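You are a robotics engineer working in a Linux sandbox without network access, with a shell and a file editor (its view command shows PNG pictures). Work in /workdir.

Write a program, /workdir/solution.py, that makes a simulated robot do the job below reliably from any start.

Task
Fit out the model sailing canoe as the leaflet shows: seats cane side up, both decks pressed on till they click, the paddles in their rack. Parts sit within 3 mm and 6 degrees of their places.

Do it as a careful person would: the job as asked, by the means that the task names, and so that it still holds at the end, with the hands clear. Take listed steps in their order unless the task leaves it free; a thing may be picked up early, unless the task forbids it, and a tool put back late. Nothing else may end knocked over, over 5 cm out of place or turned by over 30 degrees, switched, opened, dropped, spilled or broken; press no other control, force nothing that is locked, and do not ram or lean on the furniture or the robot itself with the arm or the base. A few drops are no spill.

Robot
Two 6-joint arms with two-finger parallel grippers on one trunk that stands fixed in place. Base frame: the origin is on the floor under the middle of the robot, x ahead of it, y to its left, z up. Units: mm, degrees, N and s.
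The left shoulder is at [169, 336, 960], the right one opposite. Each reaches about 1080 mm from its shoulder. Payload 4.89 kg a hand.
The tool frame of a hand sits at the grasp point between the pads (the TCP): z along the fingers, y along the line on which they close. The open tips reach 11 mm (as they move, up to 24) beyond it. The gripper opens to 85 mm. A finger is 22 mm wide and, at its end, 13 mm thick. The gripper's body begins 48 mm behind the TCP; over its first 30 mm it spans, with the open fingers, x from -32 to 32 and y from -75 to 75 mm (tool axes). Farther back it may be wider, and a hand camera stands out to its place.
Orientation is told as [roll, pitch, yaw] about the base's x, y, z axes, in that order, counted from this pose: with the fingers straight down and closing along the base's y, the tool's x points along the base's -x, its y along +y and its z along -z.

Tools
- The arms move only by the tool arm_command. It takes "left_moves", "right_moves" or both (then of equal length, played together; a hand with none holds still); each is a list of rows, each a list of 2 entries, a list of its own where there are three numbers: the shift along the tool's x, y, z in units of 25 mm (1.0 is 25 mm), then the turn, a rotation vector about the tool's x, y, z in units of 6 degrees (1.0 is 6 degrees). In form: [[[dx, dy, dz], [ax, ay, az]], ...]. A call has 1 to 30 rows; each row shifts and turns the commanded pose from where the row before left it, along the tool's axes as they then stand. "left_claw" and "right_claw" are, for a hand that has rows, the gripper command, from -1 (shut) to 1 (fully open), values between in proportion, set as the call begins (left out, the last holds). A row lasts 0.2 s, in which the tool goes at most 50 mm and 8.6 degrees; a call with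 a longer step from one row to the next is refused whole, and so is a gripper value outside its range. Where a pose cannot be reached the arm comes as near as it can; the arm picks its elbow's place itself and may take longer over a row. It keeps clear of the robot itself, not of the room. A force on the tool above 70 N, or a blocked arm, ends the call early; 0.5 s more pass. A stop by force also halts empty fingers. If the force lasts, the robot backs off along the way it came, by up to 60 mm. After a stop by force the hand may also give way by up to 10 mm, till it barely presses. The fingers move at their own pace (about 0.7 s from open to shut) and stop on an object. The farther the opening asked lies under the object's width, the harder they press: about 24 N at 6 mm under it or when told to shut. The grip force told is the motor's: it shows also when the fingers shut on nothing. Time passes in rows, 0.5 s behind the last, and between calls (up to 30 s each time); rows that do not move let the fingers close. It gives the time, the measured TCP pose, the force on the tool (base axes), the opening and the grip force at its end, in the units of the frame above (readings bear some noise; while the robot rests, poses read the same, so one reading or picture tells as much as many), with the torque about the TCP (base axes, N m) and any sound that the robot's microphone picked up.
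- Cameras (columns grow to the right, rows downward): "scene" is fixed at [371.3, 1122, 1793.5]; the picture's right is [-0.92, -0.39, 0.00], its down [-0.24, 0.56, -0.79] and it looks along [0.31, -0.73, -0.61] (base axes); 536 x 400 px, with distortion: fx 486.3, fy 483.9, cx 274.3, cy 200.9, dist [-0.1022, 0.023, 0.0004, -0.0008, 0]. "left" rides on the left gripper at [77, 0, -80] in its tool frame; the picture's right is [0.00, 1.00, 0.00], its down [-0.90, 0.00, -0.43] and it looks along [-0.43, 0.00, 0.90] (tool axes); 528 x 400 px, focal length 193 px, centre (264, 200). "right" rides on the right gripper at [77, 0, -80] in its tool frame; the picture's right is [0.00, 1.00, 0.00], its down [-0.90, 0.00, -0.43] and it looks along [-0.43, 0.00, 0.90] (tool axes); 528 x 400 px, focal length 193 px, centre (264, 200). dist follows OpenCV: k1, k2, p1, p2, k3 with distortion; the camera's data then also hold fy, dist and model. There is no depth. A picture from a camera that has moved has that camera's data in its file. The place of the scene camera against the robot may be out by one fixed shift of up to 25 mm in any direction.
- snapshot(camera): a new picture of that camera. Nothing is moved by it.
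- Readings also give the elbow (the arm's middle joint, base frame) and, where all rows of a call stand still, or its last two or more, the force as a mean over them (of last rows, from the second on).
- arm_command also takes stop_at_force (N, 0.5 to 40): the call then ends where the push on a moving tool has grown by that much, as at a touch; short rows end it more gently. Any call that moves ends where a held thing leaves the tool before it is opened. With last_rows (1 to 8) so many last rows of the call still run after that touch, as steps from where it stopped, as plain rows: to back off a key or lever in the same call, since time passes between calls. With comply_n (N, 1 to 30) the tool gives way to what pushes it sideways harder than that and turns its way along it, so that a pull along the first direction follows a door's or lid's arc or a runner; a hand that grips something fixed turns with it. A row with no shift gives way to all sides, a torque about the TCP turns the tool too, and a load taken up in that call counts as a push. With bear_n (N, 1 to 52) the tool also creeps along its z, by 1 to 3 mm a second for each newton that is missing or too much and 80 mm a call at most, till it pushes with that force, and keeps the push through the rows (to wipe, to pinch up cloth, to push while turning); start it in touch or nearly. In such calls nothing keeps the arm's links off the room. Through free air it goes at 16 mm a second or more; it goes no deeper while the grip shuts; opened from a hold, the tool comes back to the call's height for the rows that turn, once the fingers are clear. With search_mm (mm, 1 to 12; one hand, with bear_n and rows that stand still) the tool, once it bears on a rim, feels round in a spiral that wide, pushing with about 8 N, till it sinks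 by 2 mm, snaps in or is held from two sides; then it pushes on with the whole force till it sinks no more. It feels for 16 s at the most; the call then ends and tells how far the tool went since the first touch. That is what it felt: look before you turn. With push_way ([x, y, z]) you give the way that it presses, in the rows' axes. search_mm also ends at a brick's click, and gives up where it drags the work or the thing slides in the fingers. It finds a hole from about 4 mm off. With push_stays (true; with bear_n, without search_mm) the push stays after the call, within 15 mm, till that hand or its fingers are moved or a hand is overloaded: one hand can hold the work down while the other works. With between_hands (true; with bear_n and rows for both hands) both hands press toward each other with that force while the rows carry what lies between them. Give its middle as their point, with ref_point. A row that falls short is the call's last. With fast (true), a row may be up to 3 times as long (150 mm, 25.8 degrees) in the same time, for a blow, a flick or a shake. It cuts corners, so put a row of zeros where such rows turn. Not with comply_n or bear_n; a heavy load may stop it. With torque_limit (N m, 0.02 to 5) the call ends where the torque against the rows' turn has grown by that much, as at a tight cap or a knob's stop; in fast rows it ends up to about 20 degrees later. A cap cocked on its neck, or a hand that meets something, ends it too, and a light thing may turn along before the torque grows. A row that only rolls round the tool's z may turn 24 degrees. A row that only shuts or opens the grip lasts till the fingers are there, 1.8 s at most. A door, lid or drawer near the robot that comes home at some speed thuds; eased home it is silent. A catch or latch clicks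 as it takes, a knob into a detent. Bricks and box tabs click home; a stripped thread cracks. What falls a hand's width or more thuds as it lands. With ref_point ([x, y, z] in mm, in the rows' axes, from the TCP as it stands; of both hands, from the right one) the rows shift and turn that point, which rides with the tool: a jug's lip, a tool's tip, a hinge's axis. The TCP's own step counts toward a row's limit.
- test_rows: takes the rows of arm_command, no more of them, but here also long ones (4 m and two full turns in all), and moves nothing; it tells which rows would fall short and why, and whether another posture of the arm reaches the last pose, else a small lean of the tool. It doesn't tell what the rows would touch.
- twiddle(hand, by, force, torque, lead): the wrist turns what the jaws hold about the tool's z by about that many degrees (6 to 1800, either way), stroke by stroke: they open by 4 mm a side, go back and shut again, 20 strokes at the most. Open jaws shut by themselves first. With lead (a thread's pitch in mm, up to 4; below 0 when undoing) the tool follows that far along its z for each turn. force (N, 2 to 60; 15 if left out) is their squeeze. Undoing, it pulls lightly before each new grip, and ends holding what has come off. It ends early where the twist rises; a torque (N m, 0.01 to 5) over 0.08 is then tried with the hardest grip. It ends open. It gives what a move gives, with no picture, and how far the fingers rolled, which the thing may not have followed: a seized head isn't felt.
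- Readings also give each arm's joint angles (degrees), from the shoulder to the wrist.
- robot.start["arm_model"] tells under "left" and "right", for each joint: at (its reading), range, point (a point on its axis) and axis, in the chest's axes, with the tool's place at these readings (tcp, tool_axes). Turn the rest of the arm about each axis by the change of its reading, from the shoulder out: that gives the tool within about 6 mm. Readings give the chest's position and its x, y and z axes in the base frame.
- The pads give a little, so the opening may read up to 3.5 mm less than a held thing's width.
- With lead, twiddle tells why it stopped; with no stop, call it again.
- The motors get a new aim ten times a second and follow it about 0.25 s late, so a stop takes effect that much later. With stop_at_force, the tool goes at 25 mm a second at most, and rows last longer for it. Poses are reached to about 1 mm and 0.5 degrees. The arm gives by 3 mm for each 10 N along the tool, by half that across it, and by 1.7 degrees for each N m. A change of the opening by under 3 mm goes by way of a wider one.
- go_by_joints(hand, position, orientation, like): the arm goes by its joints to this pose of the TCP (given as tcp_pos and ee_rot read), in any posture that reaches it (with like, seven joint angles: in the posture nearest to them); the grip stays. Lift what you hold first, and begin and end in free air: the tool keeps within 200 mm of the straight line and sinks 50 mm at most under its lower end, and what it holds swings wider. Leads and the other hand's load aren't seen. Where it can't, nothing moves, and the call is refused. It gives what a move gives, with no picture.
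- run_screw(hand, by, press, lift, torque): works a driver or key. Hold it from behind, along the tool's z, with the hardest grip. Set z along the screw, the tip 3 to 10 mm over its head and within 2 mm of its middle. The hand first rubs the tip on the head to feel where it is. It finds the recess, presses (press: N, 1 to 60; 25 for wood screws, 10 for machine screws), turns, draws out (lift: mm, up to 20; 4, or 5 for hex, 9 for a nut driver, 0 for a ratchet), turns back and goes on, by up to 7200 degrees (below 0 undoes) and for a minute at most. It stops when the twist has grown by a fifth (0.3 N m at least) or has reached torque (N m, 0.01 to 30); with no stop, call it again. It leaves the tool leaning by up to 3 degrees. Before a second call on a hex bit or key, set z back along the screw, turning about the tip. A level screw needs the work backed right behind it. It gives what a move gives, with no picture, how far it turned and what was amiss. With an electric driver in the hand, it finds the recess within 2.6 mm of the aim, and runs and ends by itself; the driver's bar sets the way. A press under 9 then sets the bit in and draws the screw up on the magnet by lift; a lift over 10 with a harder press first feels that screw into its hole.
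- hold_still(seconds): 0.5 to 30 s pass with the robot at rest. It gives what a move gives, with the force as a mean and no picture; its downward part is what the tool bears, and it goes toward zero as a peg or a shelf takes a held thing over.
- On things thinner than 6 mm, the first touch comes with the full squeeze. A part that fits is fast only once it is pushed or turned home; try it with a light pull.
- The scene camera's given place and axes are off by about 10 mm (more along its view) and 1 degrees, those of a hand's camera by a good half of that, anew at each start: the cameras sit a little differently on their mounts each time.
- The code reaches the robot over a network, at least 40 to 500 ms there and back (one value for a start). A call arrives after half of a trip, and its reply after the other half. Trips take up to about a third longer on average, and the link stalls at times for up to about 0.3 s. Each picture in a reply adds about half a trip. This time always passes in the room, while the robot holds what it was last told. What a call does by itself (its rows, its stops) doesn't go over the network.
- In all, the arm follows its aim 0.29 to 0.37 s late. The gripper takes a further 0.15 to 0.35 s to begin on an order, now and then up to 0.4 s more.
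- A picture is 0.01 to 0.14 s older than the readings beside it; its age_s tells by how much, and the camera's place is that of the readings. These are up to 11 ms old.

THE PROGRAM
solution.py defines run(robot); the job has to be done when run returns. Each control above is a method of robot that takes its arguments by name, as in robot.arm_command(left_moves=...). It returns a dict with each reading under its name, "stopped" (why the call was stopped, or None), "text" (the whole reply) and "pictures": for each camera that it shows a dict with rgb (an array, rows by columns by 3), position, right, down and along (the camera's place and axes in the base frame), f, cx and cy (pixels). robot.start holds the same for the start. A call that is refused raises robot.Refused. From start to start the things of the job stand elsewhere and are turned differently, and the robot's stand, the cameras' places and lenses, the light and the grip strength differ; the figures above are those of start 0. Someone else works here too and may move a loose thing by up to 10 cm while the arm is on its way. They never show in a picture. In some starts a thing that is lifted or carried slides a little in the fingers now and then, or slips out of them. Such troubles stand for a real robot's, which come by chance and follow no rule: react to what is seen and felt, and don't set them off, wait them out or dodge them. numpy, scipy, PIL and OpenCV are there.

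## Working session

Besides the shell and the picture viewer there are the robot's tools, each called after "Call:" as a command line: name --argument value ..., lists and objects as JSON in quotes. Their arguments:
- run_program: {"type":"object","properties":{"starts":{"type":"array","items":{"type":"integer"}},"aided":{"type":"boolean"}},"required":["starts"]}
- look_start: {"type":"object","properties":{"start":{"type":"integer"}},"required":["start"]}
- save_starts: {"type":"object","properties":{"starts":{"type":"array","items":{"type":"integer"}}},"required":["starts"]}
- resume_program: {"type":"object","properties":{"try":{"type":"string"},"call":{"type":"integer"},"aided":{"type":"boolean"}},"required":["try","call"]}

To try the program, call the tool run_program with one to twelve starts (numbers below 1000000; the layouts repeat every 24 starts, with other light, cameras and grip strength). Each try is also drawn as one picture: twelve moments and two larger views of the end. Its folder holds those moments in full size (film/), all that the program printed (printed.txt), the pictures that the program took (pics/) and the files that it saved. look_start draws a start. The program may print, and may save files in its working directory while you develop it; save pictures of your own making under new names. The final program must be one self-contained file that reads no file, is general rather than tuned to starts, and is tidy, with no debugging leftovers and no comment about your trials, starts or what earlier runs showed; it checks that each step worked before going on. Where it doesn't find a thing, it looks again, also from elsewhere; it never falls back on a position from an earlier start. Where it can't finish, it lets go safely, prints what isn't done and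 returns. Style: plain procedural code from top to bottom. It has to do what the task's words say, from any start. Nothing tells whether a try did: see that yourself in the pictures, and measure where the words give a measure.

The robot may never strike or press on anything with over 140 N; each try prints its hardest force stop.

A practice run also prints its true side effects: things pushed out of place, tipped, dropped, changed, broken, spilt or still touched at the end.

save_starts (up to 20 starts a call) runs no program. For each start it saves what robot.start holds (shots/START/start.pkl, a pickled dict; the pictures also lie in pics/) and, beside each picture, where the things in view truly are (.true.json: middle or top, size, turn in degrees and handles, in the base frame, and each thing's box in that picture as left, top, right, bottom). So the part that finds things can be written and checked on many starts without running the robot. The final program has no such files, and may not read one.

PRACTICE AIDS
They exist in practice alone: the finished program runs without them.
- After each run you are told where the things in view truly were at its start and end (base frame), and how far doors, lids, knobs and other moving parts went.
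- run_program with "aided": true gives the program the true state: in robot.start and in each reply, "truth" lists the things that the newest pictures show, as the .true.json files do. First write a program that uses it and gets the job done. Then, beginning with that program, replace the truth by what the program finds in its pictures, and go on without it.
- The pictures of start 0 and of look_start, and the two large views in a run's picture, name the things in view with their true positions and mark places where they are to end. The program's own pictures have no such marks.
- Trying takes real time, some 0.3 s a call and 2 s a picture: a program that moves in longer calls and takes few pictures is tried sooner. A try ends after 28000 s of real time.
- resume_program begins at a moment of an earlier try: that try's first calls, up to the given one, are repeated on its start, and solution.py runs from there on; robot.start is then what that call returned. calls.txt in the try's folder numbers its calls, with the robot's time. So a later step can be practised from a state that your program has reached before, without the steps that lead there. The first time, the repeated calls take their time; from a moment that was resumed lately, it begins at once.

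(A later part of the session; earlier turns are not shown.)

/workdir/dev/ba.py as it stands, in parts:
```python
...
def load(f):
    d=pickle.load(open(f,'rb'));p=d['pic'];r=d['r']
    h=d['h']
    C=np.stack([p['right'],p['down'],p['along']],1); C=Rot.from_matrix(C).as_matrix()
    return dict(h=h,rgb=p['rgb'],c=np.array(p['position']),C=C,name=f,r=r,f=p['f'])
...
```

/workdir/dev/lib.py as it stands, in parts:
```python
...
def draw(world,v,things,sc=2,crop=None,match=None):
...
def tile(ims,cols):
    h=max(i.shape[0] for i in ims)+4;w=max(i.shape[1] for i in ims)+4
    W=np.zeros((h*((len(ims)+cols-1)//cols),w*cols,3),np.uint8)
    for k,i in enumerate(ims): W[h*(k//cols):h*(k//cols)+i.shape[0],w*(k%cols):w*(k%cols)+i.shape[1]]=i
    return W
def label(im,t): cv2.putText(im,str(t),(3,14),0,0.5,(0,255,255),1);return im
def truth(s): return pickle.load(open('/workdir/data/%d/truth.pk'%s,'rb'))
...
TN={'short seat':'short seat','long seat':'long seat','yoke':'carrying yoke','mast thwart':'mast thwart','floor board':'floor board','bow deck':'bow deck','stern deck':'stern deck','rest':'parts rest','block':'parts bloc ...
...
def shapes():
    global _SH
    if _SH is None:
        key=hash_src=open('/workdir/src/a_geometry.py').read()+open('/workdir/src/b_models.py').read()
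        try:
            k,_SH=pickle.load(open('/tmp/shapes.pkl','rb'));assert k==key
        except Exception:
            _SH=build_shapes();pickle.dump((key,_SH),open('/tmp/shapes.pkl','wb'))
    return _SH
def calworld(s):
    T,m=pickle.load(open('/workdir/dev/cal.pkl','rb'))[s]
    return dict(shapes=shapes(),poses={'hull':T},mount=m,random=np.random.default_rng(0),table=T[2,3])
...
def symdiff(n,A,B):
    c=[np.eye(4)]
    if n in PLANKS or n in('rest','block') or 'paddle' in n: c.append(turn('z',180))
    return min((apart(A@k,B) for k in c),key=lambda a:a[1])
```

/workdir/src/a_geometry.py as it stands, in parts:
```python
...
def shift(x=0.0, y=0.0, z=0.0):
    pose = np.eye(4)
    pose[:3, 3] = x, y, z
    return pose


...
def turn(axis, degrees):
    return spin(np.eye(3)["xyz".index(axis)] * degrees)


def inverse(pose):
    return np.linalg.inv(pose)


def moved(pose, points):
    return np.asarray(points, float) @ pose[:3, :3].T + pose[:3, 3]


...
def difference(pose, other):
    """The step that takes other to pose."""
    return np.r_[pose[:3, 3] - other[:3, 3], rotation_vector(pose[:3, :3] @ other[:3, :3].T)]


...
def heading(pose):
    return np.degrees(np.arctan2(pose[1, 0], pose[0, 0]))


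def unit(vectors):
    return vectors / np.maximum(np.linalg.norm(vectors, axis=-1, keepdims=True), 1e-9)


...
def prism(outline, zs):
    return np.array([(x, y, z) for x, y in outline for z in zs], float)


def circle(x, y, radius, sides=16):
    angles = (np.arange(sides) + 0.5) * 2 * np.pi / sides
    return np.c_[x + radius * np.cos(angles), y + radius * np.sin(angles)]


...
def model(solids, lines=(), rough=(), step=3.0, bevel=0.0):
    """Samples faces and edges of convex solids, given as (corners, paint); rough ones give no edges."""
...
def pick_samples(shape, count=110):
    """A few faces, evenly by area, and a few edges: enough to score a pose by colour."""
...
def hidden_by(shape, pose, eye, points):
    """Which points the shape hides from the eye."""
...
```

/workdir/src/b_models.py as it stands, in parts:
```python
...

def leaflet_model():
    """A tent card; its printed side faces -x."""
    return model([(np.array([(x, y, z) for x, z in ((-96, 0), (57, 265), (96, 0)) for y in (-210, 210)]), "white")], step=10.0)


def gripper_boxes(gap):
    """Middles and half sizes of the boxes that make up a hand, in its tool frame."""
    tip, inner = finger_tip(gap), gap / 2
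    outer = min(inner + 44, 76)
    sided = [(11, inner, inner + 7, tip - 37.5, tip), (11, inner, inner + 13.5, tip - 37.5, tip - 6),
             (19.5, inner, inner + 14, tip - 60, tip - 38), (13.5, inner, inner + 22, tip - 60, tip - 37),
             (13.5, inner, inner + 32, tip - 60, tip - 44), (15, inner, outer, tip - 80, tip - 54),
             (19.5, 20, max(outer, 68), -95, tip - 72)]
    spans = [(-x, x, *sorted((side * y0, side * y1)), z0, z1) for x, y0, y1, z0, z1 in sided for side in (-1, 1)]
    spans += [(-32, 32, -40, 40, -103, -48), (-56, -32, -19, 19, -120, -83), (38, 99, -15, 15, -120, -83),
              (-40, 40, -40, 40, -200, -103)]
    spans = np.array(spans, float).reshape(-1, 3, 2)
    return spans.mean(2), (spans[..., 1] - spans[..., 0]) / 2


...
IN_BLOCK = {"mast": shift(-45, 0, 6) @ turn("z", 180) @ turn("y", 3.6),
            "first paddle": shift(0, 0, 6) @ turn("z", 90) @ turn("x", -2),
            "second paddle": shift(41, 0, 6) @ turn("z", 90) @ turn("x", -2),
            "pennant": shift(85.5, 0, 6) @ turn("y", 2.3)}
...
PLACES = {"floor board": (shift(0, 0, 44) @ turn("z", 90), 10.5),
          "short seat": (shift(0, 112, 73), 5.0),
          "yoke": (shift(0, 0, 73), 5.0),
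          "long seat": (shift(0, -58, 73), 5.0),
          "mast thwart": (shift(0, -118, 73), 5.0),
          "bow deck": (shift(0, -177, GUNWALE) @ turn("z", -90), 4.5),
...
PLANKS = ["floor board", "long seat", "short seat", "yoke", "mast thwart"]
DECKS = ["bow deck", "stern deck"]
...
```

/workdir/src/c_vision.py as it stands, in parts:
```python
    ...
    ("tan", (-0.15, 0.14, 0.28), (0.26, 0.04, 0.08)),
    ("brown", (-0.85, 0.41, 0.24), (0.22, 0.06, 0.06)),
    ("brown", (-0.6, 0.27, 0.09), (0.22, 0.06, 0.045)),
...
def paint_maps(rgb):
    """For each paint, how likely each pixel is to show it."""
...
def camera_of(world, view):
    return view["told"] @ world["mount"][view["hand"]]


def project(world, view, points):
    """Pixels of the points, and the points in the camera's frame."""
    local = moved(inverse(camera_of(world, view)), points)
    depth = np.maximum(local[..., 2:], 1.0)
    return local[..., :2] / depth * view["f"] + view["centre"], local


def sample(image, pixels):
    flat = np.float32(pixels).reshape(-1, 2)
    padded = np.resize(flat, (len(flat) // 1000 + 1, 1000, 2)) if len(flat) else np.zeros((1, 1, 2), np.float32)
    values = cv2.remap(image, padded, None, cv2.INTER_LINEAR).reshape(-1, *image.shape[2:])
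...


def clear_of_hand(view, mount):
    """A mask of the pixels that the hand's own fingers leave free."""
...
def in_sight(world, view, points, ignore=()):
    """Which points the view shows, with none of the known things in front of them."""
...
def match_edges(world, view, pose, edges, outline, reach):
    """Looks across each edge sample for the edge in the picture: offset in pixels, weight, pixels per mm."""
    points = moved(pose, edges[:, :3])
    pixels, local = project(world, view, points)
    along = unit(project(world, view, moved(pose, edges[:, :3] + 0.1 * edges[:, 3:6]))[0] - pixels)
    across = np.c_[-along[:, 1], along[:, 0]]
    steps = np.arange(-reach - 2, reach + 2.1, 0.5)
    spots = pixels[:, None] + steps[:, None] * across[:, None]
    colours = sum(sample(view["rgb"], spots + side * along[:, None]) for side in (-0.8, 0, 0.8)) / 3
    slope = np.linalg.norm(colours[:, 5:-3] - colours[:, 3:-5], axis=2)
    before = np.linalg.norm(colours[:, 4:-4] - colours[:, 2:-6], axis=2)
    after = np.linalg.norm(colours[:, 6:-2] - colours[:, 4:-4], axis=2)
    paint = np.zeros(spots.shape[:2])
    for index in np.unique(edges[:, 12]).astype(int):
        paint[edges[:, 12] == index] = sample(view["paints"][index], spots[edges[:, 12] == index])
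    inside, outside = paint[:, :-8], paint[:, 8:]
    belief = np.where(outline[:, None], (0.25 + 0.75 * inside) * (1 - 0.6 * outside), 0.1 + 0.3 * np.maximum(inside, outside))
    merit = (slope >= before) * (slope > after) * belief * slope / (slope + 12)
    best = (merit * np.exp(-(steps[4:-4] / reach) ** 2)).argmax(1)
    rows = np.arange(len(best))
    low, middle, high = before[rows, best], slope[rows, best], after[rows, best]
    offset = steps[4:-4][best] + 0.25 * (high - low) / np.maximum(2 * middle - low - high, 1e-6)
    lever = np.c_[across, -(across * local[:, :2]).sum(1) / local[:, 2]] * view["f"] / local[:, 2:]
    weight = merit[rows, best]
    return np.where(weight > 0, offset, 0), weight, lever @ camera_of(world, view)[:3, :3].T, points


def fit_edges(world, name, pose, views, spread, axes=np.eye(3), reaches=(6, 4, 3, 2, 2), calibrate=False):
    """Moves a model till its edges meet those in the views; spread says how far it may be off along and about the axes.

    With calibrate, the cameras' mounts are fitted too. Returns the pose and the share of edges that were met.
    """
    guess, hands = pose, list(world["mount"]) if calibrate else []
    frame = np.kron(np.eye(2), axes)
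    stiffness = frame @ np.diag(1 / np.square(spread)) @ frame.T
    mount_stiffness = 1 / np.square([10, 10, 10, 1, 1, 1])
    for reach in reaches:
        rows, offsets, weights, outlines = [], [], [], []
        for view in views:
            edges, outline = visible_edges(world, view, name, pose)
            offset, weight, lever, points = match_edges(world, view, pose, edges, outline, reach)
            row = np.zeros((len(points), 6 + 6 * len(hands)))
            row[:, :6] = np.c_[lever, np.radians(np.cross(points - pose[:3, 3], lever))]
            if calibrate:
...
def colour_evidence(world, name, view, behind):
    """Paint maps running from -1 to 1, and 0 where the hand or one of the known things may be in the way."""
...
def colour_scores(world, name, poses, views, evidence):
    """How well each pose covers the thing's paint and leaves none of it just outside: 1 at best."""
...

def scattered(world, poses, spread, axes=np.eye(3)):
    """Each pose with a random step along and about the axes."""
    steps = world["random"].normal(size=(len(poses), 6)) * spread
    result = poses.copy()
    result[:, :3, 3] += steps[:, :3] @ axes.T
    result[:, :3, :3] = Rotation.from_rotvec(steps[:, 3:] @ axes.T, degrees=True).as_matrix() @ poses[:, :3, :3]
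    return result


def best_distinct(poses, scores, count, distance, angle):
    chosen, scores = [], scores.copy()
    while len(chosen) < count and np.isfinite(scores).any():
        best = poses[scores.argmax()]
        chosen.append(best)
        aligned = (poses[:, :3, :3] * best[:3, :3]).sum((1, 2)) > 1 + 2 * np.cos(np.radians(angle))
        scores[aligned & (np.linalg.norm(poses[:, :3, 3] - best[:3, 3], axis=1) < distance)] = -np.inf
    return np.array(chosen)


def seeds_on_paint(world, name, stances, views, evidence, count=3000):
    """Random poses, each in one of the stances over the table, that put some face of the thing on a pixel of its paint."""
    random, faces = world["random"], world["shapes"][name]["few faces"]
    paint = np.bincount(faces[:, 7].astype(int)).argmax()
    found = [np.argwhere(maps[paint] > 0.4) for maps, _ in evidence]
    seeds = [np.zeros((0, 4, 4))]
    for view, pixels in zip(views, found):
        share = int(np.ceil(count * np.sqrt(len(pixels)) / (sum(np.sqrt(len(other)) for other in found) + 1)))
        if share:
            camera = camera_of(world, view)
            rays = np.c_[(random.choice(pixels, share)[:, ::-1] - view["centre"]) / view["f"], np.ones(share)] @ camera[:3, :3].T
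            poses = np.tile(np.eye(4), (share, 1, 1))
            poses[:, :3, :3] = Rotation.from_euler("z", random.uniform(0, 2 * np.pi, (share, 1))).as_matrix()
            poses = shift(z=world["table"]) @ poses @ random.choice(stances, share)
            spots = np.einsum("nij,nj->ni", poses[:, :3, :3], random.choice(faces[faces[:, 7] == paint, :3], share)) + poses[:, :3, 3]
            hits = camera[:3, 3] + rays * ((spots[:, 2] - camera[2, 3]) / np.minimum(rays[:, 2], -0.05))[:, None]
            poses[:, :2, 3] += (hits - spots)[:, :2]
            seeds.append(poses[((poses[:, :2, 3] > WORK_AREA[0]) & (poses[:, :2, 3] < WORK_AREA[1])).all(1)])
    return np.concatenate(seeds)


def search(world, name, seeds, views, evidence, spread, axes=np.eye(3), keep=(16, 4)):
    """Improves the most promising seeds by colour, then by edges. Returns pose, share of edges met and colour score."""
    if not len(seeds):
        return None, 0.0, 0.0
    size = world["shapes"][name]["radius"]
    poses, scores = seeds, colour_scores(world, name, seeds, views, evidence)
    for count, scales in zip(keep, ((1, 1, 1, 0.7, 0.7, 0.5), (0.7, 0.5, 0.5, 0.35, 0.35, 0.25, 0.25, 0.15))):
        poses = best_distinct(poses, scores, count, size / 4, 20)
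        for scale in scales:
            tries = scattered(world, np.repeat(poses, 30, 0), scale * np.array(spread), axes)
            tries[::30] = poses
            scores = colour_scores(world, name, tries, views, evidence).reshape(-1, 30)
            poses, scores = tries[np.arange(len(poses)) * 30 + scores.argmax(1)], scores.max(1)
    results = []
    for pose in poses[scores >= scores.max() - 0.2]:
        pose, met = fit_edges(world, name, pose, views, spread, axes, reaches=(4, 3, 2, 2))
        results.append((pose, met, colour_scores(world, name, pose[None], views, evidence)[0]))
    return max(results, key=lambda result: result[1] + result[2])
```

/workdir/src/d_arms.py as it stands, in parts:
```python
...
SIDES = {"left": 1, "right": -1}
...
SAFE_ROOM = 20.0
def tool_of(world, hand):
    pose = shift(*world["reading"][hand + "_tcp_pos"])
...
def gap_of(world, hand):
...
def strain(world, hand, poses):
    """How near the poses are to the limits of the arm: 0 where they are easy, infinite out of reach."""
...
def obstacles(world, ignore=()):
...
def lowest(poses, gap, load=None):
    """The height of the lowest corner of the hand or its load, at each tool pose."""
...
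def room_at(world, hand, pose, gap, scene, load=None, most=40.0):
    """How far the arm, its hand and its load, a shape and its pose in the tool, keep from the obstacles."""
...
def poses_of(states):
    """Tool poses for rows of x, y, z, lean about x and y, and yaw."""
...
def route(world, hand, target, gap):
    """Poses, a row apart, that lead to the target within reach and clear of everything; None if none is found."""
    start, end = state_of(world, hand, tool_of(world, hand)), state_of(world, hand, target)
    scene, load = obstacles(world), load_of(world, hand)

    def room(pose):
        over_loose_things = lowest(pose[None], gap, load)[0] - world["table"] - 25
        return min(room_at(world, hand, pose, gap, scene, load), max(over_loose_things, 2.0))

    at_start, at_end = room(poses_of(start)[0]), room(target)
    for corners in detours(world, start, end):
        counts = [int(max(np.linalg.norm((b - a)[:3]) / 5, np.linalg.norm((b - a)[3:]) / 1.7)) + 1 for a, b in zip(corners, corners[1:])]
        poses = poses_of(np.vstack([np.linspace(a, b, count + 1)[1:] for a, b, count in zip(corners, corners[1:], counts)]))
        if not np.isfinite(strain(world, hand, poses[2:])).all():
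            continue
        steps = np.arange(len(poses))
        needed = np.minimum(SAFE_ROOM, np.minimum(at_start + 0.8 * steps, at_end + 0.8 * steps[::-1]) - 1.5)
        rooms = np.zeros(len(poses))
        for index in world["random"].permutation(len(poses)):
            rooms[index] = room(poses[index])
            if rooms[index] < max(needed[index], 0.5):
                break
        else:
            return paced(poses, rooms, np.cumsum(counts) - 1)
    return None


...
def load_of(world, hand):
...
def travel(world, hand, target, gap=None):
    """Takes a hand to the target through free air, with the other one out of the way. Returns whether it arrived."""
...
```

View /tmp/a.png

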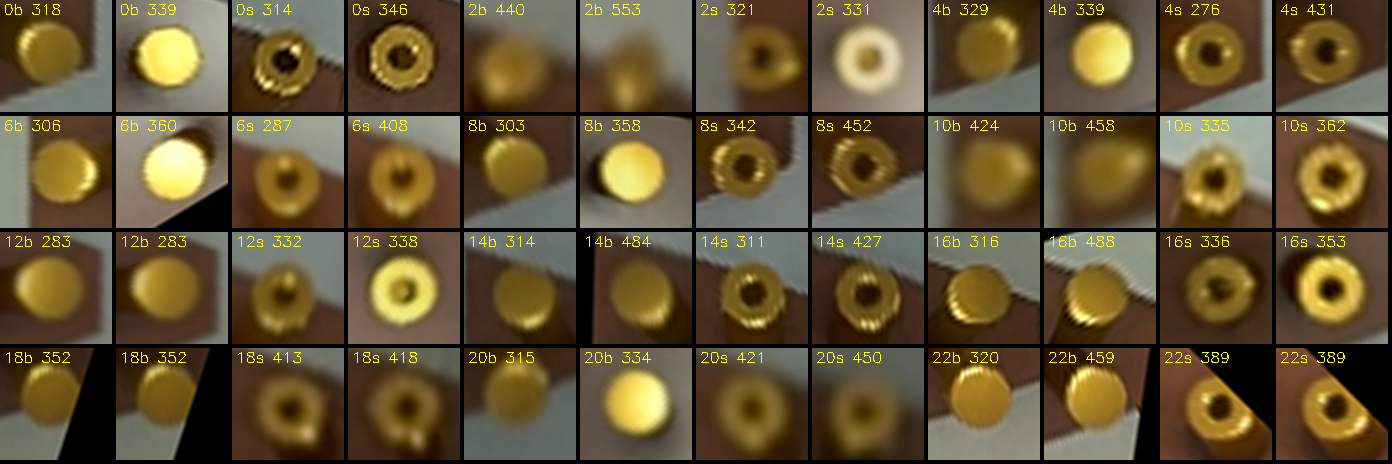

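```bash
cd /workdir && python3 - <<'EOF'
p='/workdir/src/c_vision.py'
s=open(p).read()
s=s.replace('''    ("brown", (-0.85, 0.41, 0.24)''','''    ("tan", (0.0, 0.18, 0.6), (0.15, 0.04, 0.12)),
    ("brown", (-1.35, 0.3, 0.12), (0.3, 0.14, 0.14)),
    ("brown", (-0.85, 0.41, 0.24)''')
s=s.replace('''def fit_edges(world, name, pose, views, spread, axes=np.eye(3), reaches=(6, 4, 3, 2, 2), calibrate=False):
    """Moves a model till its edges meet those in the views; spread says how far it may be off along and about the axes.
''','''def fit_edges(world, name, pose, views, spread, frame=None, reaches=(6, 4, 3, 2, 2), calibrate=False):
    """Moves a model till its edges meet those in the views; spread says how far it may be off along and about the frame's axes.
''')
s=s.replace('''    frame = np.kron(np.eye(2), axes)
    stiffness = frame @ np.diag(1 / np.square(spread)) @ frame.T
''','''    frame = shift(*pose[:3, 3]) if frame is None else frame
    in_frame = np.kron(np.eye(2), frame[:3, :3].T)
    in_frame[:3, 3:] = frame[:3, :3].T @ np.radians(np.cross(np.eye(3), frame[:3, 3] - pose[:3, 3])).T
    stiffness = in_frame.T @ np.diag(1 / np.square(spread)) @ in_frame
''')
old=s[s.index('def scattered('):s.index('def best_distinct')]
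new='''def scattered(world, poses, spread, frame=None):
    """Each pose with a random step along and about the frame's axes; without one, about the pose's own origin."""
    steps = np.tile(np.eye(4), (len(poses), 1, 1))
    frames = steps.copy()
    frames[:, :3, 3] = poses[:, :3, 3]
    frames = frames if frame is None else frame
    steps[:, :3, 3] = world["random"].normal(size=(len(poses), 3)) * spread[:3]
    steps[:, :3, :3] = Rotation.from_rotvec(world["random"].normal(size=(len(poses), 3)) * spread[3:], degrees=True).as_matrix()
    return frames @ steps @ inverse(frames) @ poses


'''
s=s.replace(old,new)
s=s.replace("spread, axes=np.eye(3), keep","spread, frame=None, keep").replace("np.array(spread), axes)","np.array(spread), frame)").replace("views, spread, axes, reaches","views, spread, frame, reaches")
open(p,'w').write(s)

p='/workdir/src/b_models.py'
s=open(p).read()
old=s[s.index('def leaflet_model'):s.index('def gripper_boxes')]
new='''def leaflet_model():
    """A tent card; its printed side faces -x."""
    front, whole = (np.array([(x, y, z) for x, z in section for y in (-210, 210)]) for section in
                    (((-96, 0), (57, 265), (58, 263), (-94, 0)), ((-93, 0), (58, 262), (96, 0))))
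    shape = model([(front, "white")], rough=[(whole, None)], step=10.0)
    shape["faces"] = shape["faces"][shape["faces"][:, 3] < 0]
    pick_samples(shape)
    return shape


'''
s=s.replace(old,new)
open(p,'w').write(s)

p='/workdir/src/d_arms.py'
s=open(p).read()
s=s.replace('''    scene, load = obstacles(world), load_of(world, hand)
''','''    load = load_of(world, hand)
    scene = obstacles(world, [world["held"]["name"]] if load else [])
''')
open(p,'w').write(s)
EOF
cat > src/e_finding.py <<'EOF'


# ---------------------------------------------------------------- finding things

CAMERA = shift(77, 0, -80) @ turn("y", -25.5) @ turn("z", 90)
LEVEL = np.array([6, 6, 0.5, 0.3, 0.3, 6])
ANY_WAY = np.array([4, 4, 4, 9, 9, 7])
UPRIGHT = np.array([1.5, 1.5, 1, 2, 2, 6])
HULL_SPREAD = np.array([10, 10, 3, 0.03, 0.03, 3])


def look(world, hand):
    """A new picture from a hand's camera, with all that is needed to measure in it."""
    picture = world["robot"].snapshot(camera=hand)["pictures"][hand]
    told = shift(*picture["position"])
    told[:3, :3] = Rotation.from_matrix(np.c_[picture["right"], picture["down"], picture["along"]]).as_matrix()
    view = {"hand": hand, "rgb": np.float32(picture["rgb"]), "told": told, "tool": tool_of(world, hand),
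            "gap": gap_of(world, hand), "f": picture["f"], "centre": np.array([picture["cx"], picture["cy"]]) - 0.5}
    view["paints"], view["free"] = paint_maps(view["rgb"]), clear_of_hand(view, world["mount"][hand])
    return view


def overview(world, yaw=0):
    """Pictures of the whole table from above."""
    return [look(world, hand) for hand, side in SIDES.items() for x, y in ((730, 420), (880, 420), (880, 140), (730, 140))
            if travel(world, hand, poses_of([x, y * side, 1030, 0, -12, yaw * side])[0])]


def cheapest(options, further_cost):
    """Of options (cost, choice), the choice whose cost is least with its further cost added, and that cost."""
    best, least = None, np.inf
    for cost, choice in sorted(options, key=lambda option: option[0]):
        if cost >= least:
            break
        cost += further_cost(choice)
        if cost < least:
            best, least = choice, cost
    return best, least


def viewpoint(world, name, views):
    """A hand and a pose for it from which a thing is well seen, from another side than in the views."""
    shape, scene = world["shapes"][name], obstacles(world)
    middle, points = moved(world["poses"][name], shape["middle"]), moved(world["poses"][name], shape["few faces"][::5, :3])
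    earlier = [unit(middle - camera_of(world, view)[:3, 3]) for view in views]
    options = []
    for hand, side in SIDES.items():
        away = unit(middle[:2] - (60, 420 * side))
        yaw, lean, farther = np.array(list(itertools.product(range(0, 360, 30), (0, 16, 32), (1, 1.3, 1.7)))).T
        poses = poses_of(np.c_[np.zeros((len(yaw), 3)), lean * away[1], -lean * away[0], yaw])
        rays = poses[:, :3, :3] @ unit(np.array([-0.35, 0, 1]))
        poses[:, :3, 3] = middle - rays * farther[:, None] * (125 + 0.8 * shape["radius"]) - poses[:, :3, :3] @ CAMERA[:3, 3]
        tool = tool_of(world, hand)
        costs = (strain(world, hand, poses) / 2 + 2 * (farther - 1) + 8 * (rays[:, 2] + 0.85) ** 2
                 + np.linalg.norm(poses[:, :3, 3] - tool[:3, 3], axis=1) / 1000 + (1 - poses[:, :3, 0] @ tool[:3, 0]) / 8
                 + sum(12 * np.maximum(rays @ ray - 0.75, 0) for ray in earlier))
        options += [(cost, (hand, pose)) for cost, pose in zip(costs, poses)]

    def hindrance(choice):
        hand, pose = choice
        gap = gap_of(world, hand)
        if min(room_at(world, hand, pose, gap, scene), lowest(pose[None], gap)[0] - world["table"] - 25) < SAFE_ROOM:
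            return np.inf
        eye = (pose @ CAMERA)[:3, 3]
        return 4 * np.any([hidden_by(world["shapes"][other], place, eye, points)
                           for other, place in world["poses"].items() if other != name], axis=0).mean()

    return cheapest(options, hindrance)[0]


def close_views(world, name, count=2):
    views = []
    for _ in range(count):
        choice = viewpoint(world, name, views)
        if choice and travel(world, *choice):
            views.append(look(world, choice[0]))
    return views


def spread_of(name):
    return ANY_WAY if name in PLANKS else UPRIGHT if name in IN_BLOCK else 2 * LEVEL if name == "leaflet" else LEVEL


def convincing(found):
    _, met, colour = found
    return met + colour > 1.0 and min(met, colour) > 0.3


def evidence_for(world, name, views, behind=("rest",)):
    return [colour_evidence(world, name, view, behind) for view in views]


def levelled(pose):
    return shift(*pose[:3, 3]) @ turn("z", heading(pose))


def rather_level(world, name, found, views, evidence):
    """A plank is taken to lie level unless a leaning pose fits the pictures clearly better."""
    if name not in PLANKS or found[0] is None:
        return found
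    seeds = np.array([shift(z=z) @ levelled(found[0]) for z in (-3, 0, 3)])
    level = search(world, name, seeds, views, evidence, [2, 2, 3, 0.2, 0.2, 3], keep=(1, 1))
    return level if level[1] + level[2] > found[1] + found[2] - 0.06 else found


def find(world, name, views):
    """Searches the views for a thing anywhere on the table. Returns pose, share of edges met and colour score."""
    evidence = evidence_for(world, name, views)
    stances = np.array([shift(z=z) for z in ((4, 4, 4, 12, 20) if name in PLANKS else (0,))])
    seeds = seeds_on_paint(world, name, stances, views, evidence)
    if name == "leaflet":
        seeds = seeds[seeds[:, 0, 0] > 0.6]
    return rather_level(world, name, search(world, name, seeds, views, evidence, spread_of(name)), views, evidence)


def find_again(world, name, views):
    """Searches the views for a thing close to where it was last."""
    evidence = evidence_for(world, name, views, ("rest", "block", *(PLACES if name == "rest" else ())))
    seeds = scattered(world, np.tile(world["poses"][name], (60, 1, 1)), spread_of(name))
    seeds[0] = world["poses"][name]
    found = search(world, name, seeds, views, evidence, spread_of(name), keep=(4, 3))
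    return rather_level(world, name, found, views, evidence)


def find_tall_parts(world, views):
    """The tall parts stand in the block; they also tell which way round it is."""
    names = [name for name in IN_BLOCK if name not in world["poses"]]

    def score(block):
        return sum(colour_scores(world, name, (block @ IN_BLOCK[name])[None], views, evidence_for(world, name, views, ("block",)))[0]
                   for name in names)

    world["poses"]["block"] = max((world["poses"]["block"] @ turn("z", angle) for angle in (0, 180)), key=score)
    for name in names:
        world["poses"][name] = world["poses"]["block"] @ IN_BLOCK[name]
        found = find_again(world, name, views)
        if found[2] < 0.1:
            del world["poses"][name]
        elif convincing(found):
            world["poses"][name] = found[0]


def socket_darkness(world, name, views):
    """How much darker the middle of a deck's knob is than its rim, as a logarithm."""
    ring = moved(world["poses"][name], prism(np.vstack([circle(0, 0, 1.0, 8), circle(0, 0, 5.0, 8)]), [24]))
    ratios = []
    for view in views:
        if in_sight(world, view, ring, [name]).all():
            light = sample(view["rgb"], project(world, view, ring)[0]).sum(1)
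            ratios.append(np.log(np.median(light[8:]) / (light[:8].mean() + 1)))
    return float(np.mean(ratios)) if ratios else 0.0


def tell_decks_apart(world, views):
    """The stern deck is the one with a socket in its knob."""
    poses = world["poses"]
    if all(name in poses and name not in world["fitted"] for name in DECKS):
        if socket_darkness(world, "bow deck", views) > socket_darkness(world, "stern deck", views):
            poses["bow deck"], poses["stern deck"] = poses["stern deck"], poses["bow deck"]


def find_things(world, views):
    """Keeps the loose things that the views show where they were, and searches for all others."""
    poses = world["poses"]
    for name in [name for name in poses if name != "hull" and name not in world["fitted"]]:
        found = find_again(world, name, views)
        if convincing(found):
            poses[name] = found[0]
        else:
            del poses[name]
    for name in ["leaflet", "rest", "block", *PLANKS[:3], *DECKS, *PLANKS[3:]]:
        if name not in poses:
            found = find(world, name, views)
            if convincing(found) or name not in PLACES and found[2] > 0.25:
                poses[name] = found[0]
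        if name == "block" and name in poses:
            find_tall_parts(world, views)
    if "rest" in poses:
        poses["rest"] = search(world, "rest", np.array([poses["rest"] @ shift(x) for x in range(-60, 61, 6)]), views,
                               evidence_for(world, "rest", views), LEVEL, keep=(2, 2))[0]
    tell_decks_apart(world, views)


def find_hull(world, views):
    """Finds the hull, and by close looks at it from all sides how the cameras really sit on the hands."""
    hull, met, colour = find(world, "hull", views)
    if met < 0.25 or colour < 0.3:
        return False
    world["poses"]["hull"] = hull = fit_edges(world, "hull", hull, views, HULL_SPREAD, reaches=(12, 9, 6, 4, 3), calibrate=True)[0]
    close = [look(world, hand) for hand, side in reversed(SIDES.items())
             for y, z, lean, yaw in ((120, 150, 0, 80), (100, 165, -25, 0), (130, 165, -20, -85), (110, 150, 0, -175))
             if travel(world, hand, poses_of([hull[0, 3] - 15, hull[1, 3] + y * side, world["table"] + z, 0, lean, yaw * side])[0])]
    hull, met = fit_edges(world, "hull", hull, views + close, HULL_SPREAD, reaches=(9, 6, 4, 3, 2, 2), calibrate=True)
    world["poses"]["hull"], world["table"] = hull, hull[2, 3]
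    for view in views:
        view["free"] = clear_of_hand(view, world["mount"][view["hand"]])
    return met > 0.5


def survey(world):
    """Looks over the table, if need be from other sides too, till the hull and every part are found."""
    for yaw in (0, 40, -40):
        views = overview(world, yaw)
        if "hull" not in world["poses"] and not find_hull(world, views):
            world["poses"].clear()
            continue
        find_things(world, views)
        if all(name in world["poses"] for name in PLACES):
            break
EOF
cat > dev/f5.py <<'EOF'
from lib import *
import lib
from multiprocessing import Pool
cv2.setNumThreads(1);shapes();PP=pickle.load(open('poses.pkl','rb'))
def one(s):
    w=calworld(s);w['fitted']=[];V=views(s,w);P=PP[s];o=[];t=time.time();log=[]
    f0,f1=lib.find,lib.find_again
    def wrap(f):
        def g(w,n,v): r=f(w,n,v);log.append((n,r[1],r[2]));return r
        return g
    lib.find,lib.find_again=wrap(f0),wrap(f1)
    lib.find_things(w,V);lib.find,lib.find_again=f0,f1
    Q={n:(a,b) for n,a,b in log}
    for n in P:
        if n=='hull': continue
        if n not in w['poses']: o.append('**%s missing %s'%(n,np.round(Q.get(n,0),2)));continue
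        d=symdiff(n,w['poses'][n],P[n]);q,c=Q[n]
        o+=['%s%s %.0f/%.0f q%.2f c%.2f'%('**' if d[0]>3 or d[1]>6 else '',n[:5],*d,q,c)]*int(d[0]>3+3*(n=='leaflet') or d[1]>6 or q+c<1.2 and n not in IN_BLOCK and n!='leaflet')
    return '%d %.0fs '%(s,time.time()-t)+'|'.join(o)+' dark %.2f %.2f '%tuple(socket_darkness(w,n,V) if n in w['poses'] else 9 for n in DECKS)+' '.join('%.1f/%.1f'%Q.get(n,(0,0)) for n in [*IN_BLOCK,'leaflet'])
with Pool(2) as p:
    for r in p.imap(one,map(int,sys.argv[1:])): print(r)
EOF
cd dev; export OMP_NUM_THREADS=1 OPENBLAS_NUM_THREADS=1; python3 -c "
from lib import *
print(CAMERA)"; python3 f5.py $(seq 0 23)
```

```text
[[  0.    -0.9   -0.43  77.  ]
 [  1.     0.     0.     0.  ]
 [  0.    -0.43   0.9  -80.  ]
 [  0.     0.     0.     1.  ]]
0 17s  dark -0.03 1.40 0.9/0.6 0.8/0.4 0.8/0.5 0.8/0.5 0.9/0.9
1 17s **short 3/16 q0.78 c0.90 dark -0.04 0.78 0.8/0.6 0.7/0.4 0.7/0.4 0.8/0.4 0.9/0.8
2 17s block 1/0 q0.62 c0.48|**penna 8/8 q0.70 c0.31 dark 0.06 0.90 0.7/0.5 0.7/0.3 0.7/0.4 0.7/0.3 0.9/0.9
3 15s  dark 0.00 1.19 0.8/0.5 0.8/0.4 0.8/0.4 0.8/0.4 0.9/0.9
4 15s **yoke missing [0.46 0.53] dark -0.03 1.35 0.8/0.6 0.7/0.4 0.7/0.4 0.8/0.4 0.9/0.9
5 16s **short 2/11 q0.76 c0.97|**leafl 23/3 q0.60 c0.75 dark -0.05 1.13 0.8/0.5 0.8/0.4 0.7/0.4 0.8/0.4 0.6/0.7
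6 18s **leafl 14/4 q0.67 c0.72 dark -0.03 0.91 0.8/0.5 0.7/0.4 0.7/0.4 0.9/0.4 0.7/0.7
7 18s  dark 0.09 1.36 0.8/0.5 0.8/0.4 0.8/0.4 0.9/0.4 0.8/0.9
8 17s **secon 1/8 q0.76 c0.34 dark -0.05 1.01 0.8/0.5 0.7/0.4 0.8/0.3 0.8/0.3 0.9/0.8
9 20s **leafl 18/4 q0.56 c0.72 dark -0.00 0.83 0.8/0.6 0.7/0.4 0.8/0.4 0.8/0.3 0.6/0.7
10 18s **short 1126/51 q0.54 c0.51|**leafl 20/4 q0.61 c0.72 dark 0.05 1.03 0.8/0.6 0.7/0.4 0.7/0.4 0.8/0.3 0.6/0.7
11 17s **short seat missing [0.51 0.46] dark 0.03 0.99 0.8/0.6 0.8/0.4 0.7/0.4 0.8/0.4 0.9/0.8
12 16s **yoke 200/26 q0.49 c0.63|**mast thwart missing [0.41 0.34]|**bow d 6/109 q0.76 c0.71|stern 0/1 q0.62 c0.41|**leafl 10/3 q0.77 c0.81|**secon 3/5 q0.71 c0.41 dark 0.00 0.89 0.8/0.6 0.7/0.4 0.7/0.4 0.8/0.5 0.8/0.8
13 18s  dark -0.03 1.22 0.8/0.6 0.8/0.3 0.8/0.3 0.8/0.4 0.9/0.9
14 19s **yoke 31/26 q0.60 c0.68|**mast thwart missing [0.52 0.37] dark -0.01 1.10 0.8/0.5 0.7/0.4 0.7/0.4 0.8/0.4 0.8/0.9
15 19s block 1/1 q0.68 c0.49|**leafl 6/4 q0.91 c0.87 dark 0.09 0.66 0.8/0.6 0.8/0.4 0.8/0.5 0.8/0.4 0.9/0.9
16 22s **yoke 169/60 q0.45 c0.56 dark -0.03 1.25 0.9/0.6 0.8/0.4 0.8/0.4 0.9/0.4 0.9/0.8
17 18s  dark -0.01 0.74 0.9/0.6 0.8/0.3 0.8/0.4 0.8/0.3 0.9/0.9
18 19s  dark 0.00 0.90 0.8/0.5 0.8/0.3 0.8/0.4 0.8/0.4 0.9/0.8
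19 19s **short 2/18 q0.74 c0.92 dark -0.01 0.72 0.8/0.5 0.8/0.4 0.8/0.5 0.9/0.4 0.9/0.9
20 19s  dark -0.01 0.35 0.7/0.5 0.7/0.4 0.7/0.5 0.8/0.4 0.9/0.9
21 20s **short 236/5 q0.75 c0.55|**long  244/39 q0.77 c0.64|**first 2/7 q0.66 c0.39 dark 0.01 1.28 0.8/0.5 0.7/0.4 0.7/0.3 0.8/0.3 0.9/0.6
22 17s **short 1205/18 q0.61 c0.44 dark -0.01 0.00 0.9/0.6 0.8/0.4 0.8/0.4 0.9/0.3 0.9/0.8
23 18s  dark 0.00 0.89 0.8/0.7 0.8/0.4 0.8/0.4 0.8/0.4 0.9/0.8
```

```bash
cd /workdir/dev; export OMP_NUM_THREADS=1 OPENBLAS_NUM_THREADS=1; cat > f6.py <<'EOF'
from lib import *
cv2.setNumThreads(1);shapes();PP=pickle.load(open('poses.pkl','rb'))
ims=[]
for a in sys.argv[1:]:
    s,n=a.split(':');s=int(s);n=[k for k in PP[s] if k.startswith(n)][0]
    w=calworld(s);V=views(s,w);w['poses']={k:T for k,T in PP[s].items()};T=PP[s][n]
    ev=evidence_for(w,n,V);T2,q=fit_edges(w,n,T,V,spread_of(n),reaches=(2,2))
    print(s,n,'q %.2f c %.2f'%(q,colour_scores(w,n,T2[None],V,ev)[0]),np.round(difference(T2,T),1),'per view',[round(colour_scores(w,n,T2[None],[v],[e])[0],2) for v,e in zip(V,ev)],truth(s)[TN[n]].get('tilt'))
    ok=sorted([v for v in V if in_sight(w,v,T[None,:3,3]+[0,0,4],[n])[0]],key=lambda v:np.linalg.norm(camera_of(w,v)[:3,3]-T[:3,3]))
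    for v in (ok*3)[:3]:
        c=project(w,v,T[None,:3,3])[0][0]
        ims.append(label(draw(w,v,{n:T2},3,(70,*c)),a))
        pm=v['paints'][int(w['shapes'][n]['few faces'][0,7])];ims.append(cv2.cvtColor(cv2.resize(np.uint8(255*cv2.getRectSubPix(pm,(70,70),tuple(map(float,c)))),None,fx=3,fy=3),cv2.COLOR_GRAY2BGR))
cv2.imwrite('/tmp/a.png',tile(ims,6))
EOF
python3 f6.py 4:yoke 12:yoke 14:yoke 10:short 11:short 21:long 22:short
```

```text
4 yoke q 0.84 c 0.77 [-0.1 -0.1  0.5 -0.1 -0.8 -0.3] per view [np.float64(0.71), np.float64(0.73), np.float64(0.72), np.float64(0.0), np.float64(0.66), np.float64(0.69)] 0
12 yoke q 0.82 c 0.71 [-0.   0.1 -0.1  2.1 -0.3 -0.2] per view [np.float64(0.69), np.float64(0.69), np.float64(0.69), np.float64(0.0), np.float64(0.59), np.float64(0.57)] 0
14 yoke q 0.83 c 0.80 [-0.4 -0.1  0.6  1.2 -0.3 -0.4] per view [np.float64(0.73), np.float64(0.78), np.float64(0.76), np.float64(0.0), np.float64(0.74), np.float64(0.66)] 0
10 short seat q 0.79 c 0.47 [-0.1 -0.   0.6  2.  -0.6  0.3] per view [np.float64(0.0), np.float64(0.34), np.float64(0.67), np.float64(0.0), np.float64(0.0), np.float64(0.08)] 0
11 short seat q 0.69 c 0.34 [-0.4 -0.7 -0.2  3.5  0.2  0.9] per view [np.float64(0.04), np.float64(0.17), np.float64(0.23), np.float64(0.0), np.float64(0.0), np.float64(0.86)] 22
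21 long seat q 0.82 c 0.62 [-0.1  0.1  0.4  2.4 -1.7 -0.1] per view [np.float64(0.35), np.float64(0.3), np.float64(0.82), np.float64(0.0), np.float64(0.79), np.float64(0.61)] 0
22 short seat q 0.90 c 0.46 [-0.1  0.2 -0.1  2.7 -1.5 -0.4] per view [np.float64(0.33), np.float64(0.38), np.float64(0.39), np.float64(0.0), np.float64(0.0), np.float64(0.71)] 0
```

View /tmp/a.png

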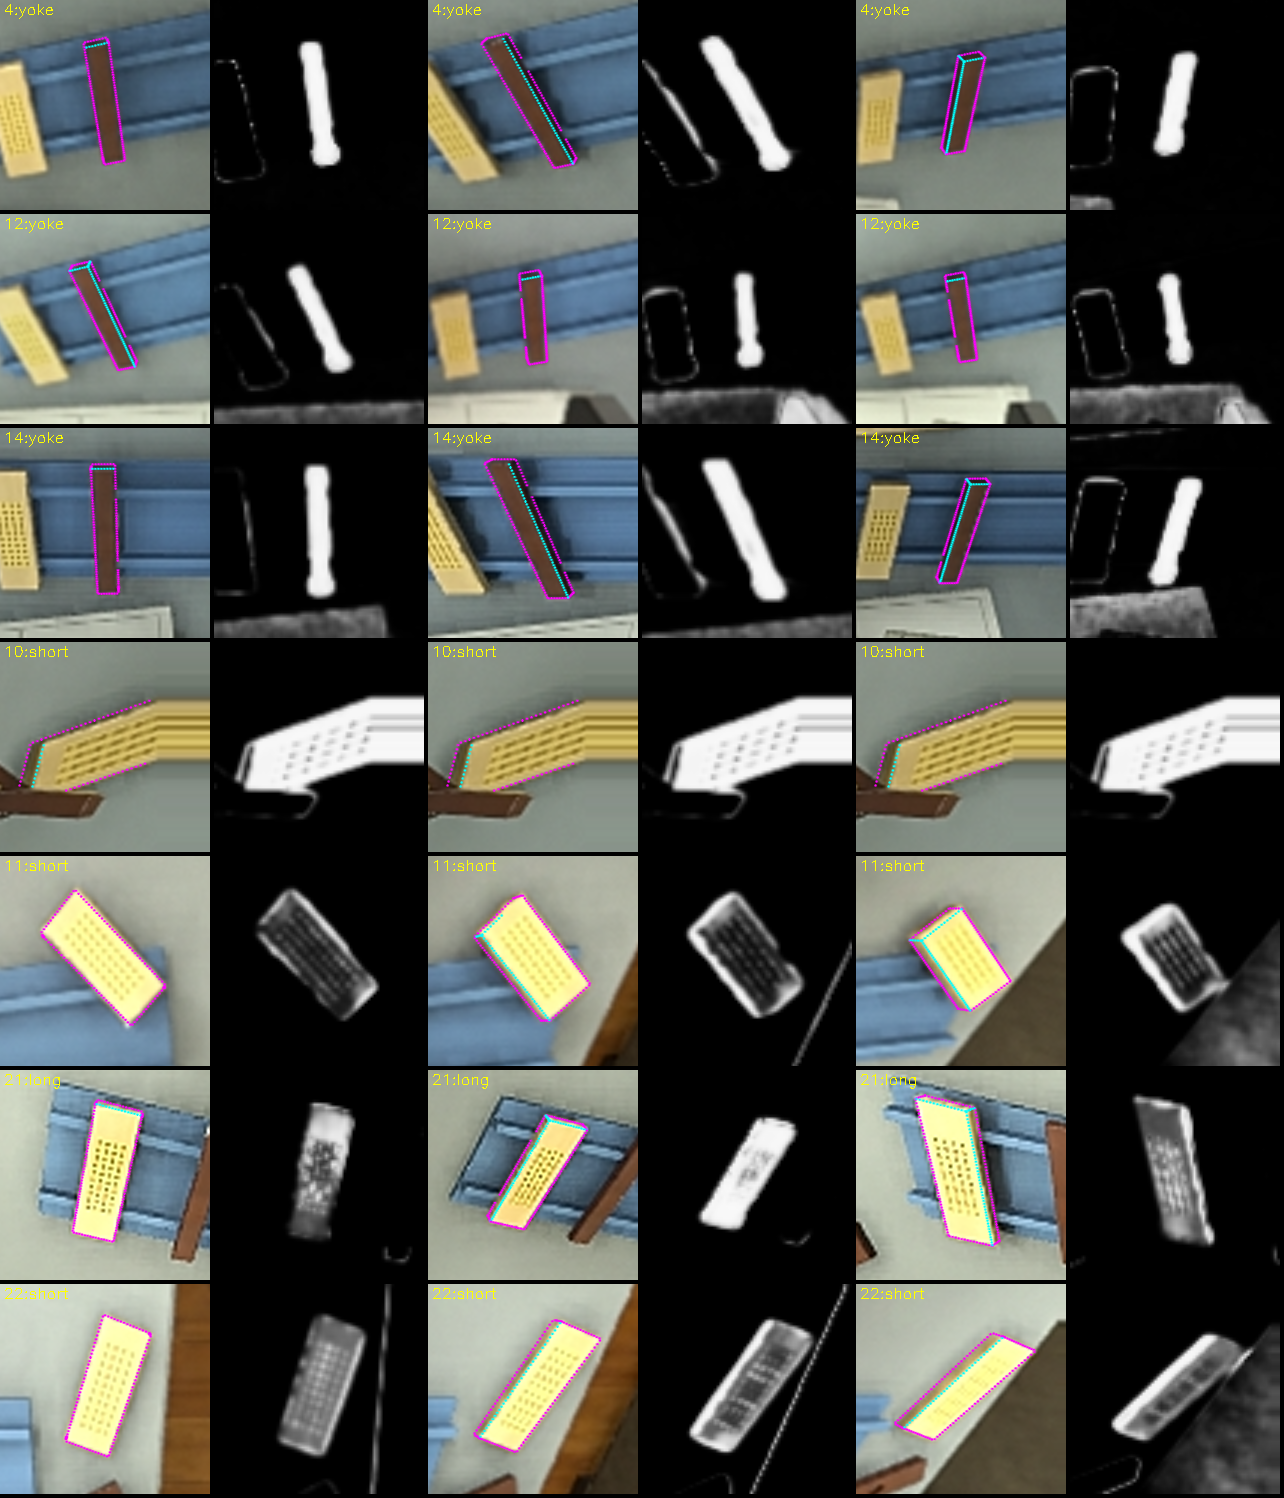

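```bash
cd /workdir && python3 - <<'EOF'
p='/workdir/src/c_vision.py'
s=open(p).read()
s=s.replace('''    ("tan", (0.0, 0.18, 0.6)''','''    ("tan", (0.2, 0.08, 0.42), (0.14, 0.04, 0.1)),
    ("tan", (0.0, 0.18, 0.6)''')
old=s[s.index('def seeds_on_paint('):]
new='''def seeds_on_paint(world, name, stances, views, evidence, count=4000):
    """Random poses, each in one of the stances over the table, that put some face of the thing on a patch of its paint."""
    random, shape = world["random"], world["shapes"][name]
    paint = np.bincount(shape["few faces"][:, 7].astype(int)).argmax()
    faces = shape["few faces"][shape["few faces"][:, 7] == paint, :3]
    rays, eyes, chances = [], [], []
    for view, (maps, _) in zip(views, evidence):
        camera = camera_of(world, view)
        mask = cv2.morphologyEx(np.uint8(maps[paint] > 0.3), cv2.MORPH_OPEN, np.ones((2, 2)))
        _, patches, statistics, _ = cv2.connectedComponentsWithStats(mask)
        pixels = np.argwhere(mask)[:, ::-1]
        rays.append(np.c_[(pixels - view["centre"]) / view["f"], np.ones(len(pixels))] @ camera[:3, :3].T)
        eyes.append(np.tile(camera[:3, 3], (len(pixels), 1)))
        chances.append(1 / np.maximum(statistics[patches[mask > 0], cv2.CC_STAT_AREA], 0.15 * shape["radius"] ** 2))
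    rays, eyes, chances = np.vstack(rays), np.vstack(eyes), np.concatenate(chances)
    rays /= np.minimum(rays[:, 2:], -0.05)
    on_table = (eyes + rays * (world["table"] - eyes[:, 2:]))[:, :2]
    chances *= ((on_table > WORK_AREA[0]) & (on_table < WORK_AREA[1] + (2 * shape["radius"], 0))).all(1)
    if not chances.any():
        return np.zeros((0, 4, 4))
    chosen = random.choice(len(rays), count, p=chances / chances.sum())
    poses = np.tile(shift(z=world["table"]), (count, 1, 1))
    poses[:, :3, :3] = Rotation.from_euler("z", random.uniform(0, 2 * np.pi, (count, 1))).as_matrix()
    poses = poses @ random.choice(stances, count)
    spots = np.einsum("nij,nj->ni", poses[:, :3, :3], random.choice(faces, count)) + poses[:, :3, 3]
    poses[:, :2, 3] += (eyes[chosen] + rays[chosen] * (spots[:, 2:] - eyes[chosen, 2:]) - spots)[:, :2]
    return poses[((poses[:, :2, 3] > WORK_AREA[0]) & (poses[:, :2, 3] < WORK_AREA[1])).all(1)]


def refined(world, name, pose, views, evidence, spread, frame=None):
    """A find: the pose fitted by its edges, the share of edges met, and its colour score."""
    reaches = (10, 7, 4, 3, 2) if world["shapes"][name]["radius"] > 140 else (4, 3, 2, 2)
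    pose, met = fit_edges(world, name, pose, views, spread, frame, reaches)
    return pose, met, colour_scores(world, name, pose[None], views, evidence)[0]


def merit(found):
    return found[1] + found[2]


def search(world, name, seeds, views, evidence, spread, frame=None, keep=(16, 4)):
    """Improves the most promising seeds by colour, then by edges, and returns the best find."""
    if not len(seeds):
        return np.eye(4), 0.0, 0.0
    poses, scores = seeds, colour_scores(world, name, seeds, views, evidence)
    for count, scales in zip(keep, ((1, 1, 1, 0.7, 0.7, 0.5), (0.7, 0.5, 0.5, 0.35, 0.35, 0.25, 0.25, 0.15))):
        poses = best_distinct(poses, scores, count, world["shapes"][name]["radius"] / 4, 20)
        for scale in scales:
            tries = scattered(world, np.repeat(poses, 30, 0), scale * np.array(spread), frame)
            tries[::30] = poses
            scores = colour_scores(world, name, tries, views, evidence).reshape(-1, 30)
            poses, scores = tries[np.arange(len(poses)) * 30 + scores.argmax(1)], scores.max(1)
    return max((refined(world, name, pose, views, evidence, spread, frame) for pose in poses[scores >= scores.max() - 0.2]), key=merit)
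'''
s=s.replace(old,new)
s=s.replace("merit = (slope","worth = (slope").replace("best = (merit *","best = (worth *").replace("weight = merit[rows","weight = worth[rows")
open(p,'w').write(s)

p='/workdir/src/e_finding.py'
s=open(p).read()
old=s[s.index('def convincing('):s.index('def socket_darkness')]
new='''def convincing(found):
    return merit(found) > 0.95 and min(found[1:]) > 0.2


def evidence_for(world, name, views):
    """Colour evidence in which the things that this one may lie on or stand in count as its background."""
    behind = ["rest", "block", *(["hull", *world["fitted"]] if name != "hull" and over_hull(world, name) else [])]
    return [colour_evidence(world, name, view, behind) for view in views]


def over_hull(world, name):
    poses = world["poses"]
    return name in poses and (np.abs(moved(inverse(poses["hull"]), poses[name][:3, 3])[:2] - (20, 0)) < (75, 200)).all()


def levelled(pose):
    return shift(*pose[:3, 3]) @ turn("z", heading(pose))


def find_near(world, name, pose, views):
    """Searches the views for a thing close to a pose. It is taken to have stayed there, and a plank to lie level,
    unless another pose fits the pictures clearly better."""
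    evidence, spread, radius = evidence_for(world, name, views), spread_of(name), world["shapes"][name]["radius"]
    seeds = np.array([*scattered(world, np.tile(pose, (60, 1, 1)), spread), *(pose @ turn("z", angle) for angle in range(0, 360, 12)),
                      *(pose @ shift(x) for x in np.linspace(-0.4, 0.4, 17) * radius)])
    found = refined(world, name, pose, views, evidence, spread / 2)
    other = search(world, name, seeds, views, evidence, spread, keep=(5, 3))
    if merit(other) > merit(found) + (0.15 if name in IN_BLOCK else 0.04):
        found = other
    if name in PLANKS:
        seeds = np.array([shift(z=z) @ levelled(found[0]) for z in (-3, 0, 3)])
        level = search(world, name, seeds, views, evidence, [2, 2, 3, 0.2, 0.2, 3], keep=(1, 1))
        if merit(level) > merit(found) - 0.06:
            found = level
    return found


def find(world, name, views):
    """Searches the views for a thing anywhere on the table."""
    evidence = evidence_for(world, name, views)
    stances = np.array([shift(z=z) for z in ((4, 4, 4, 12, 20) if name in PLANKS else (0,))])
    seeds = seeds_on_paint(world, name, stances, views, evidence)
    if name == "leaflet":
        seeds = seeds[seeds[:, 0, 0] > 0.6]
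    return find_near(world, name, search(world, name, seeds, views, evidence, spread_of(name))[0], views)


def find_tall_parts(world, views):
    """The tall parts stand in the block; they also tell which way round it is."""
    names = [name for name in IN_BLOCK if name not in world["poses"]]
    evidence = evidence_for(world, "block", views)
    blocks = [world["poses"]["block"] @ turn("z", angle) for angle in (0, 180)]
    scores = np.array([colour_scores(world, name, blocks @ IN_BLOCK[name], views, evidence) for name in names]).reshape(-1, 2)
    way = scores.sum(0).argmax()
    world["poses"]["block"] = blocks[way]
    world["poses"].update({name: blocks[way] @ IN_BLOCK[name] for name, score in zip(names, scores[:, way]) if score > 0})


'''
s=s.replace(old,new)
s=s.replace("found = find_again(world, name, views)\n        if convincing","found = find_near(world, name, poses[name], views)\n        if convincing")
old=s[s.index('    if "rest" in poses:'):s.index('    tell_decks_apart(world, views)\n\n\ndef find_hull')]
s=s.replace(old,'''    if "rest" in poses:
        poses["rest"] = find_near(world, "rest", poses["rest"], views)[0]
''')
s=s.replace("UPRIGHT = np.array([1.5, 1.5, 1, 2, 2, 6])","UPRIGHT = np.array([1.5, 1.5, 1, 3, 3, 4])")
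open(p,'w').write(s)
p='/workdir/dev/f5.py'
s=open(p).read()
s=s.replace("lib.find_again","lib.find_near").replace("def g(w,n,v): r=f(w,n,v)","def g(w,n,*v): r=f(w,n,*v)").replace("q,c=Q[n]","q,c=Q.get(n,(1,1))").replace("for n in [*IN_BLOCK,'leaflet']","for n in ['leaflet']")
open(p,'w').write(s)
EOF
cd dev; export OMP_NUM_THREADS=1 OPENBLAS_NUM_THREADS=1; python3 f5.py $(seq 0 23)
```

```text
0 29s  dark -0.03 1.38 0.9/0.9
1 27s  dark -0.04 0.89 0.9/0.8
2 33s block 0/1 q0.63 c0.50 dark 0.07 0.83 0.9/0.9
3 32s  dark 0.00 1.20 0.9/0.9
4 29s  dark -0.03 1.21 0.9/0.9
5 32s **short 2/14 q0.77 c0.99 dark -0.05 1.17 0.9/0.8
6 32s  dark -0.03 0.96 0.9/0.8
7 30s  dark 0.09 1.32 0.9/0.9
8 28s  dark -0.05 0.85 0.9/0.8
9 28s  dark -0.00 0.90 0.9/0.8
10 31s **short 17/36 q0.70 c0.54 dark 0.04 1.07 0.9/0.8
11 29s **short 2/8 q0.76 c0.89 dark 0.03 0.97 0.9/0.8
12 27s block 1/0 q0.76 c0.44|**secon 3/0 q1.00 c1.00 dark 0.00 0.79 0.8/0.9
13 29s  dark -0.03 1.23 0.9/0.9
14 32s **short 3/15 q0.77 c0.89 dark -0.01 1.10 0.9/0.9
15 33s  dark 0.09 0.65 0.9/0.9
16 37s  dark -0.04 1.13 0.9/0.8
17 35s  dark -0.01 0.79 0.9/0.9
18 36s  dark 0.00 0.88 0.9/0.8
19 36s **short 2/18 q0.74 c0.93 dark -0.01 0.74 0.9/0.9
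20 36s  dark -0.02 0.36 0.9/0.9
21 34s **short 10/11 q0.83 c0.70 dark 0.01 1.25 0.9/0.6
22 36s  dark -0.02 0.00 0.9/0.8
23 38s  dark 0.00 0.91 0.9/0.8
```

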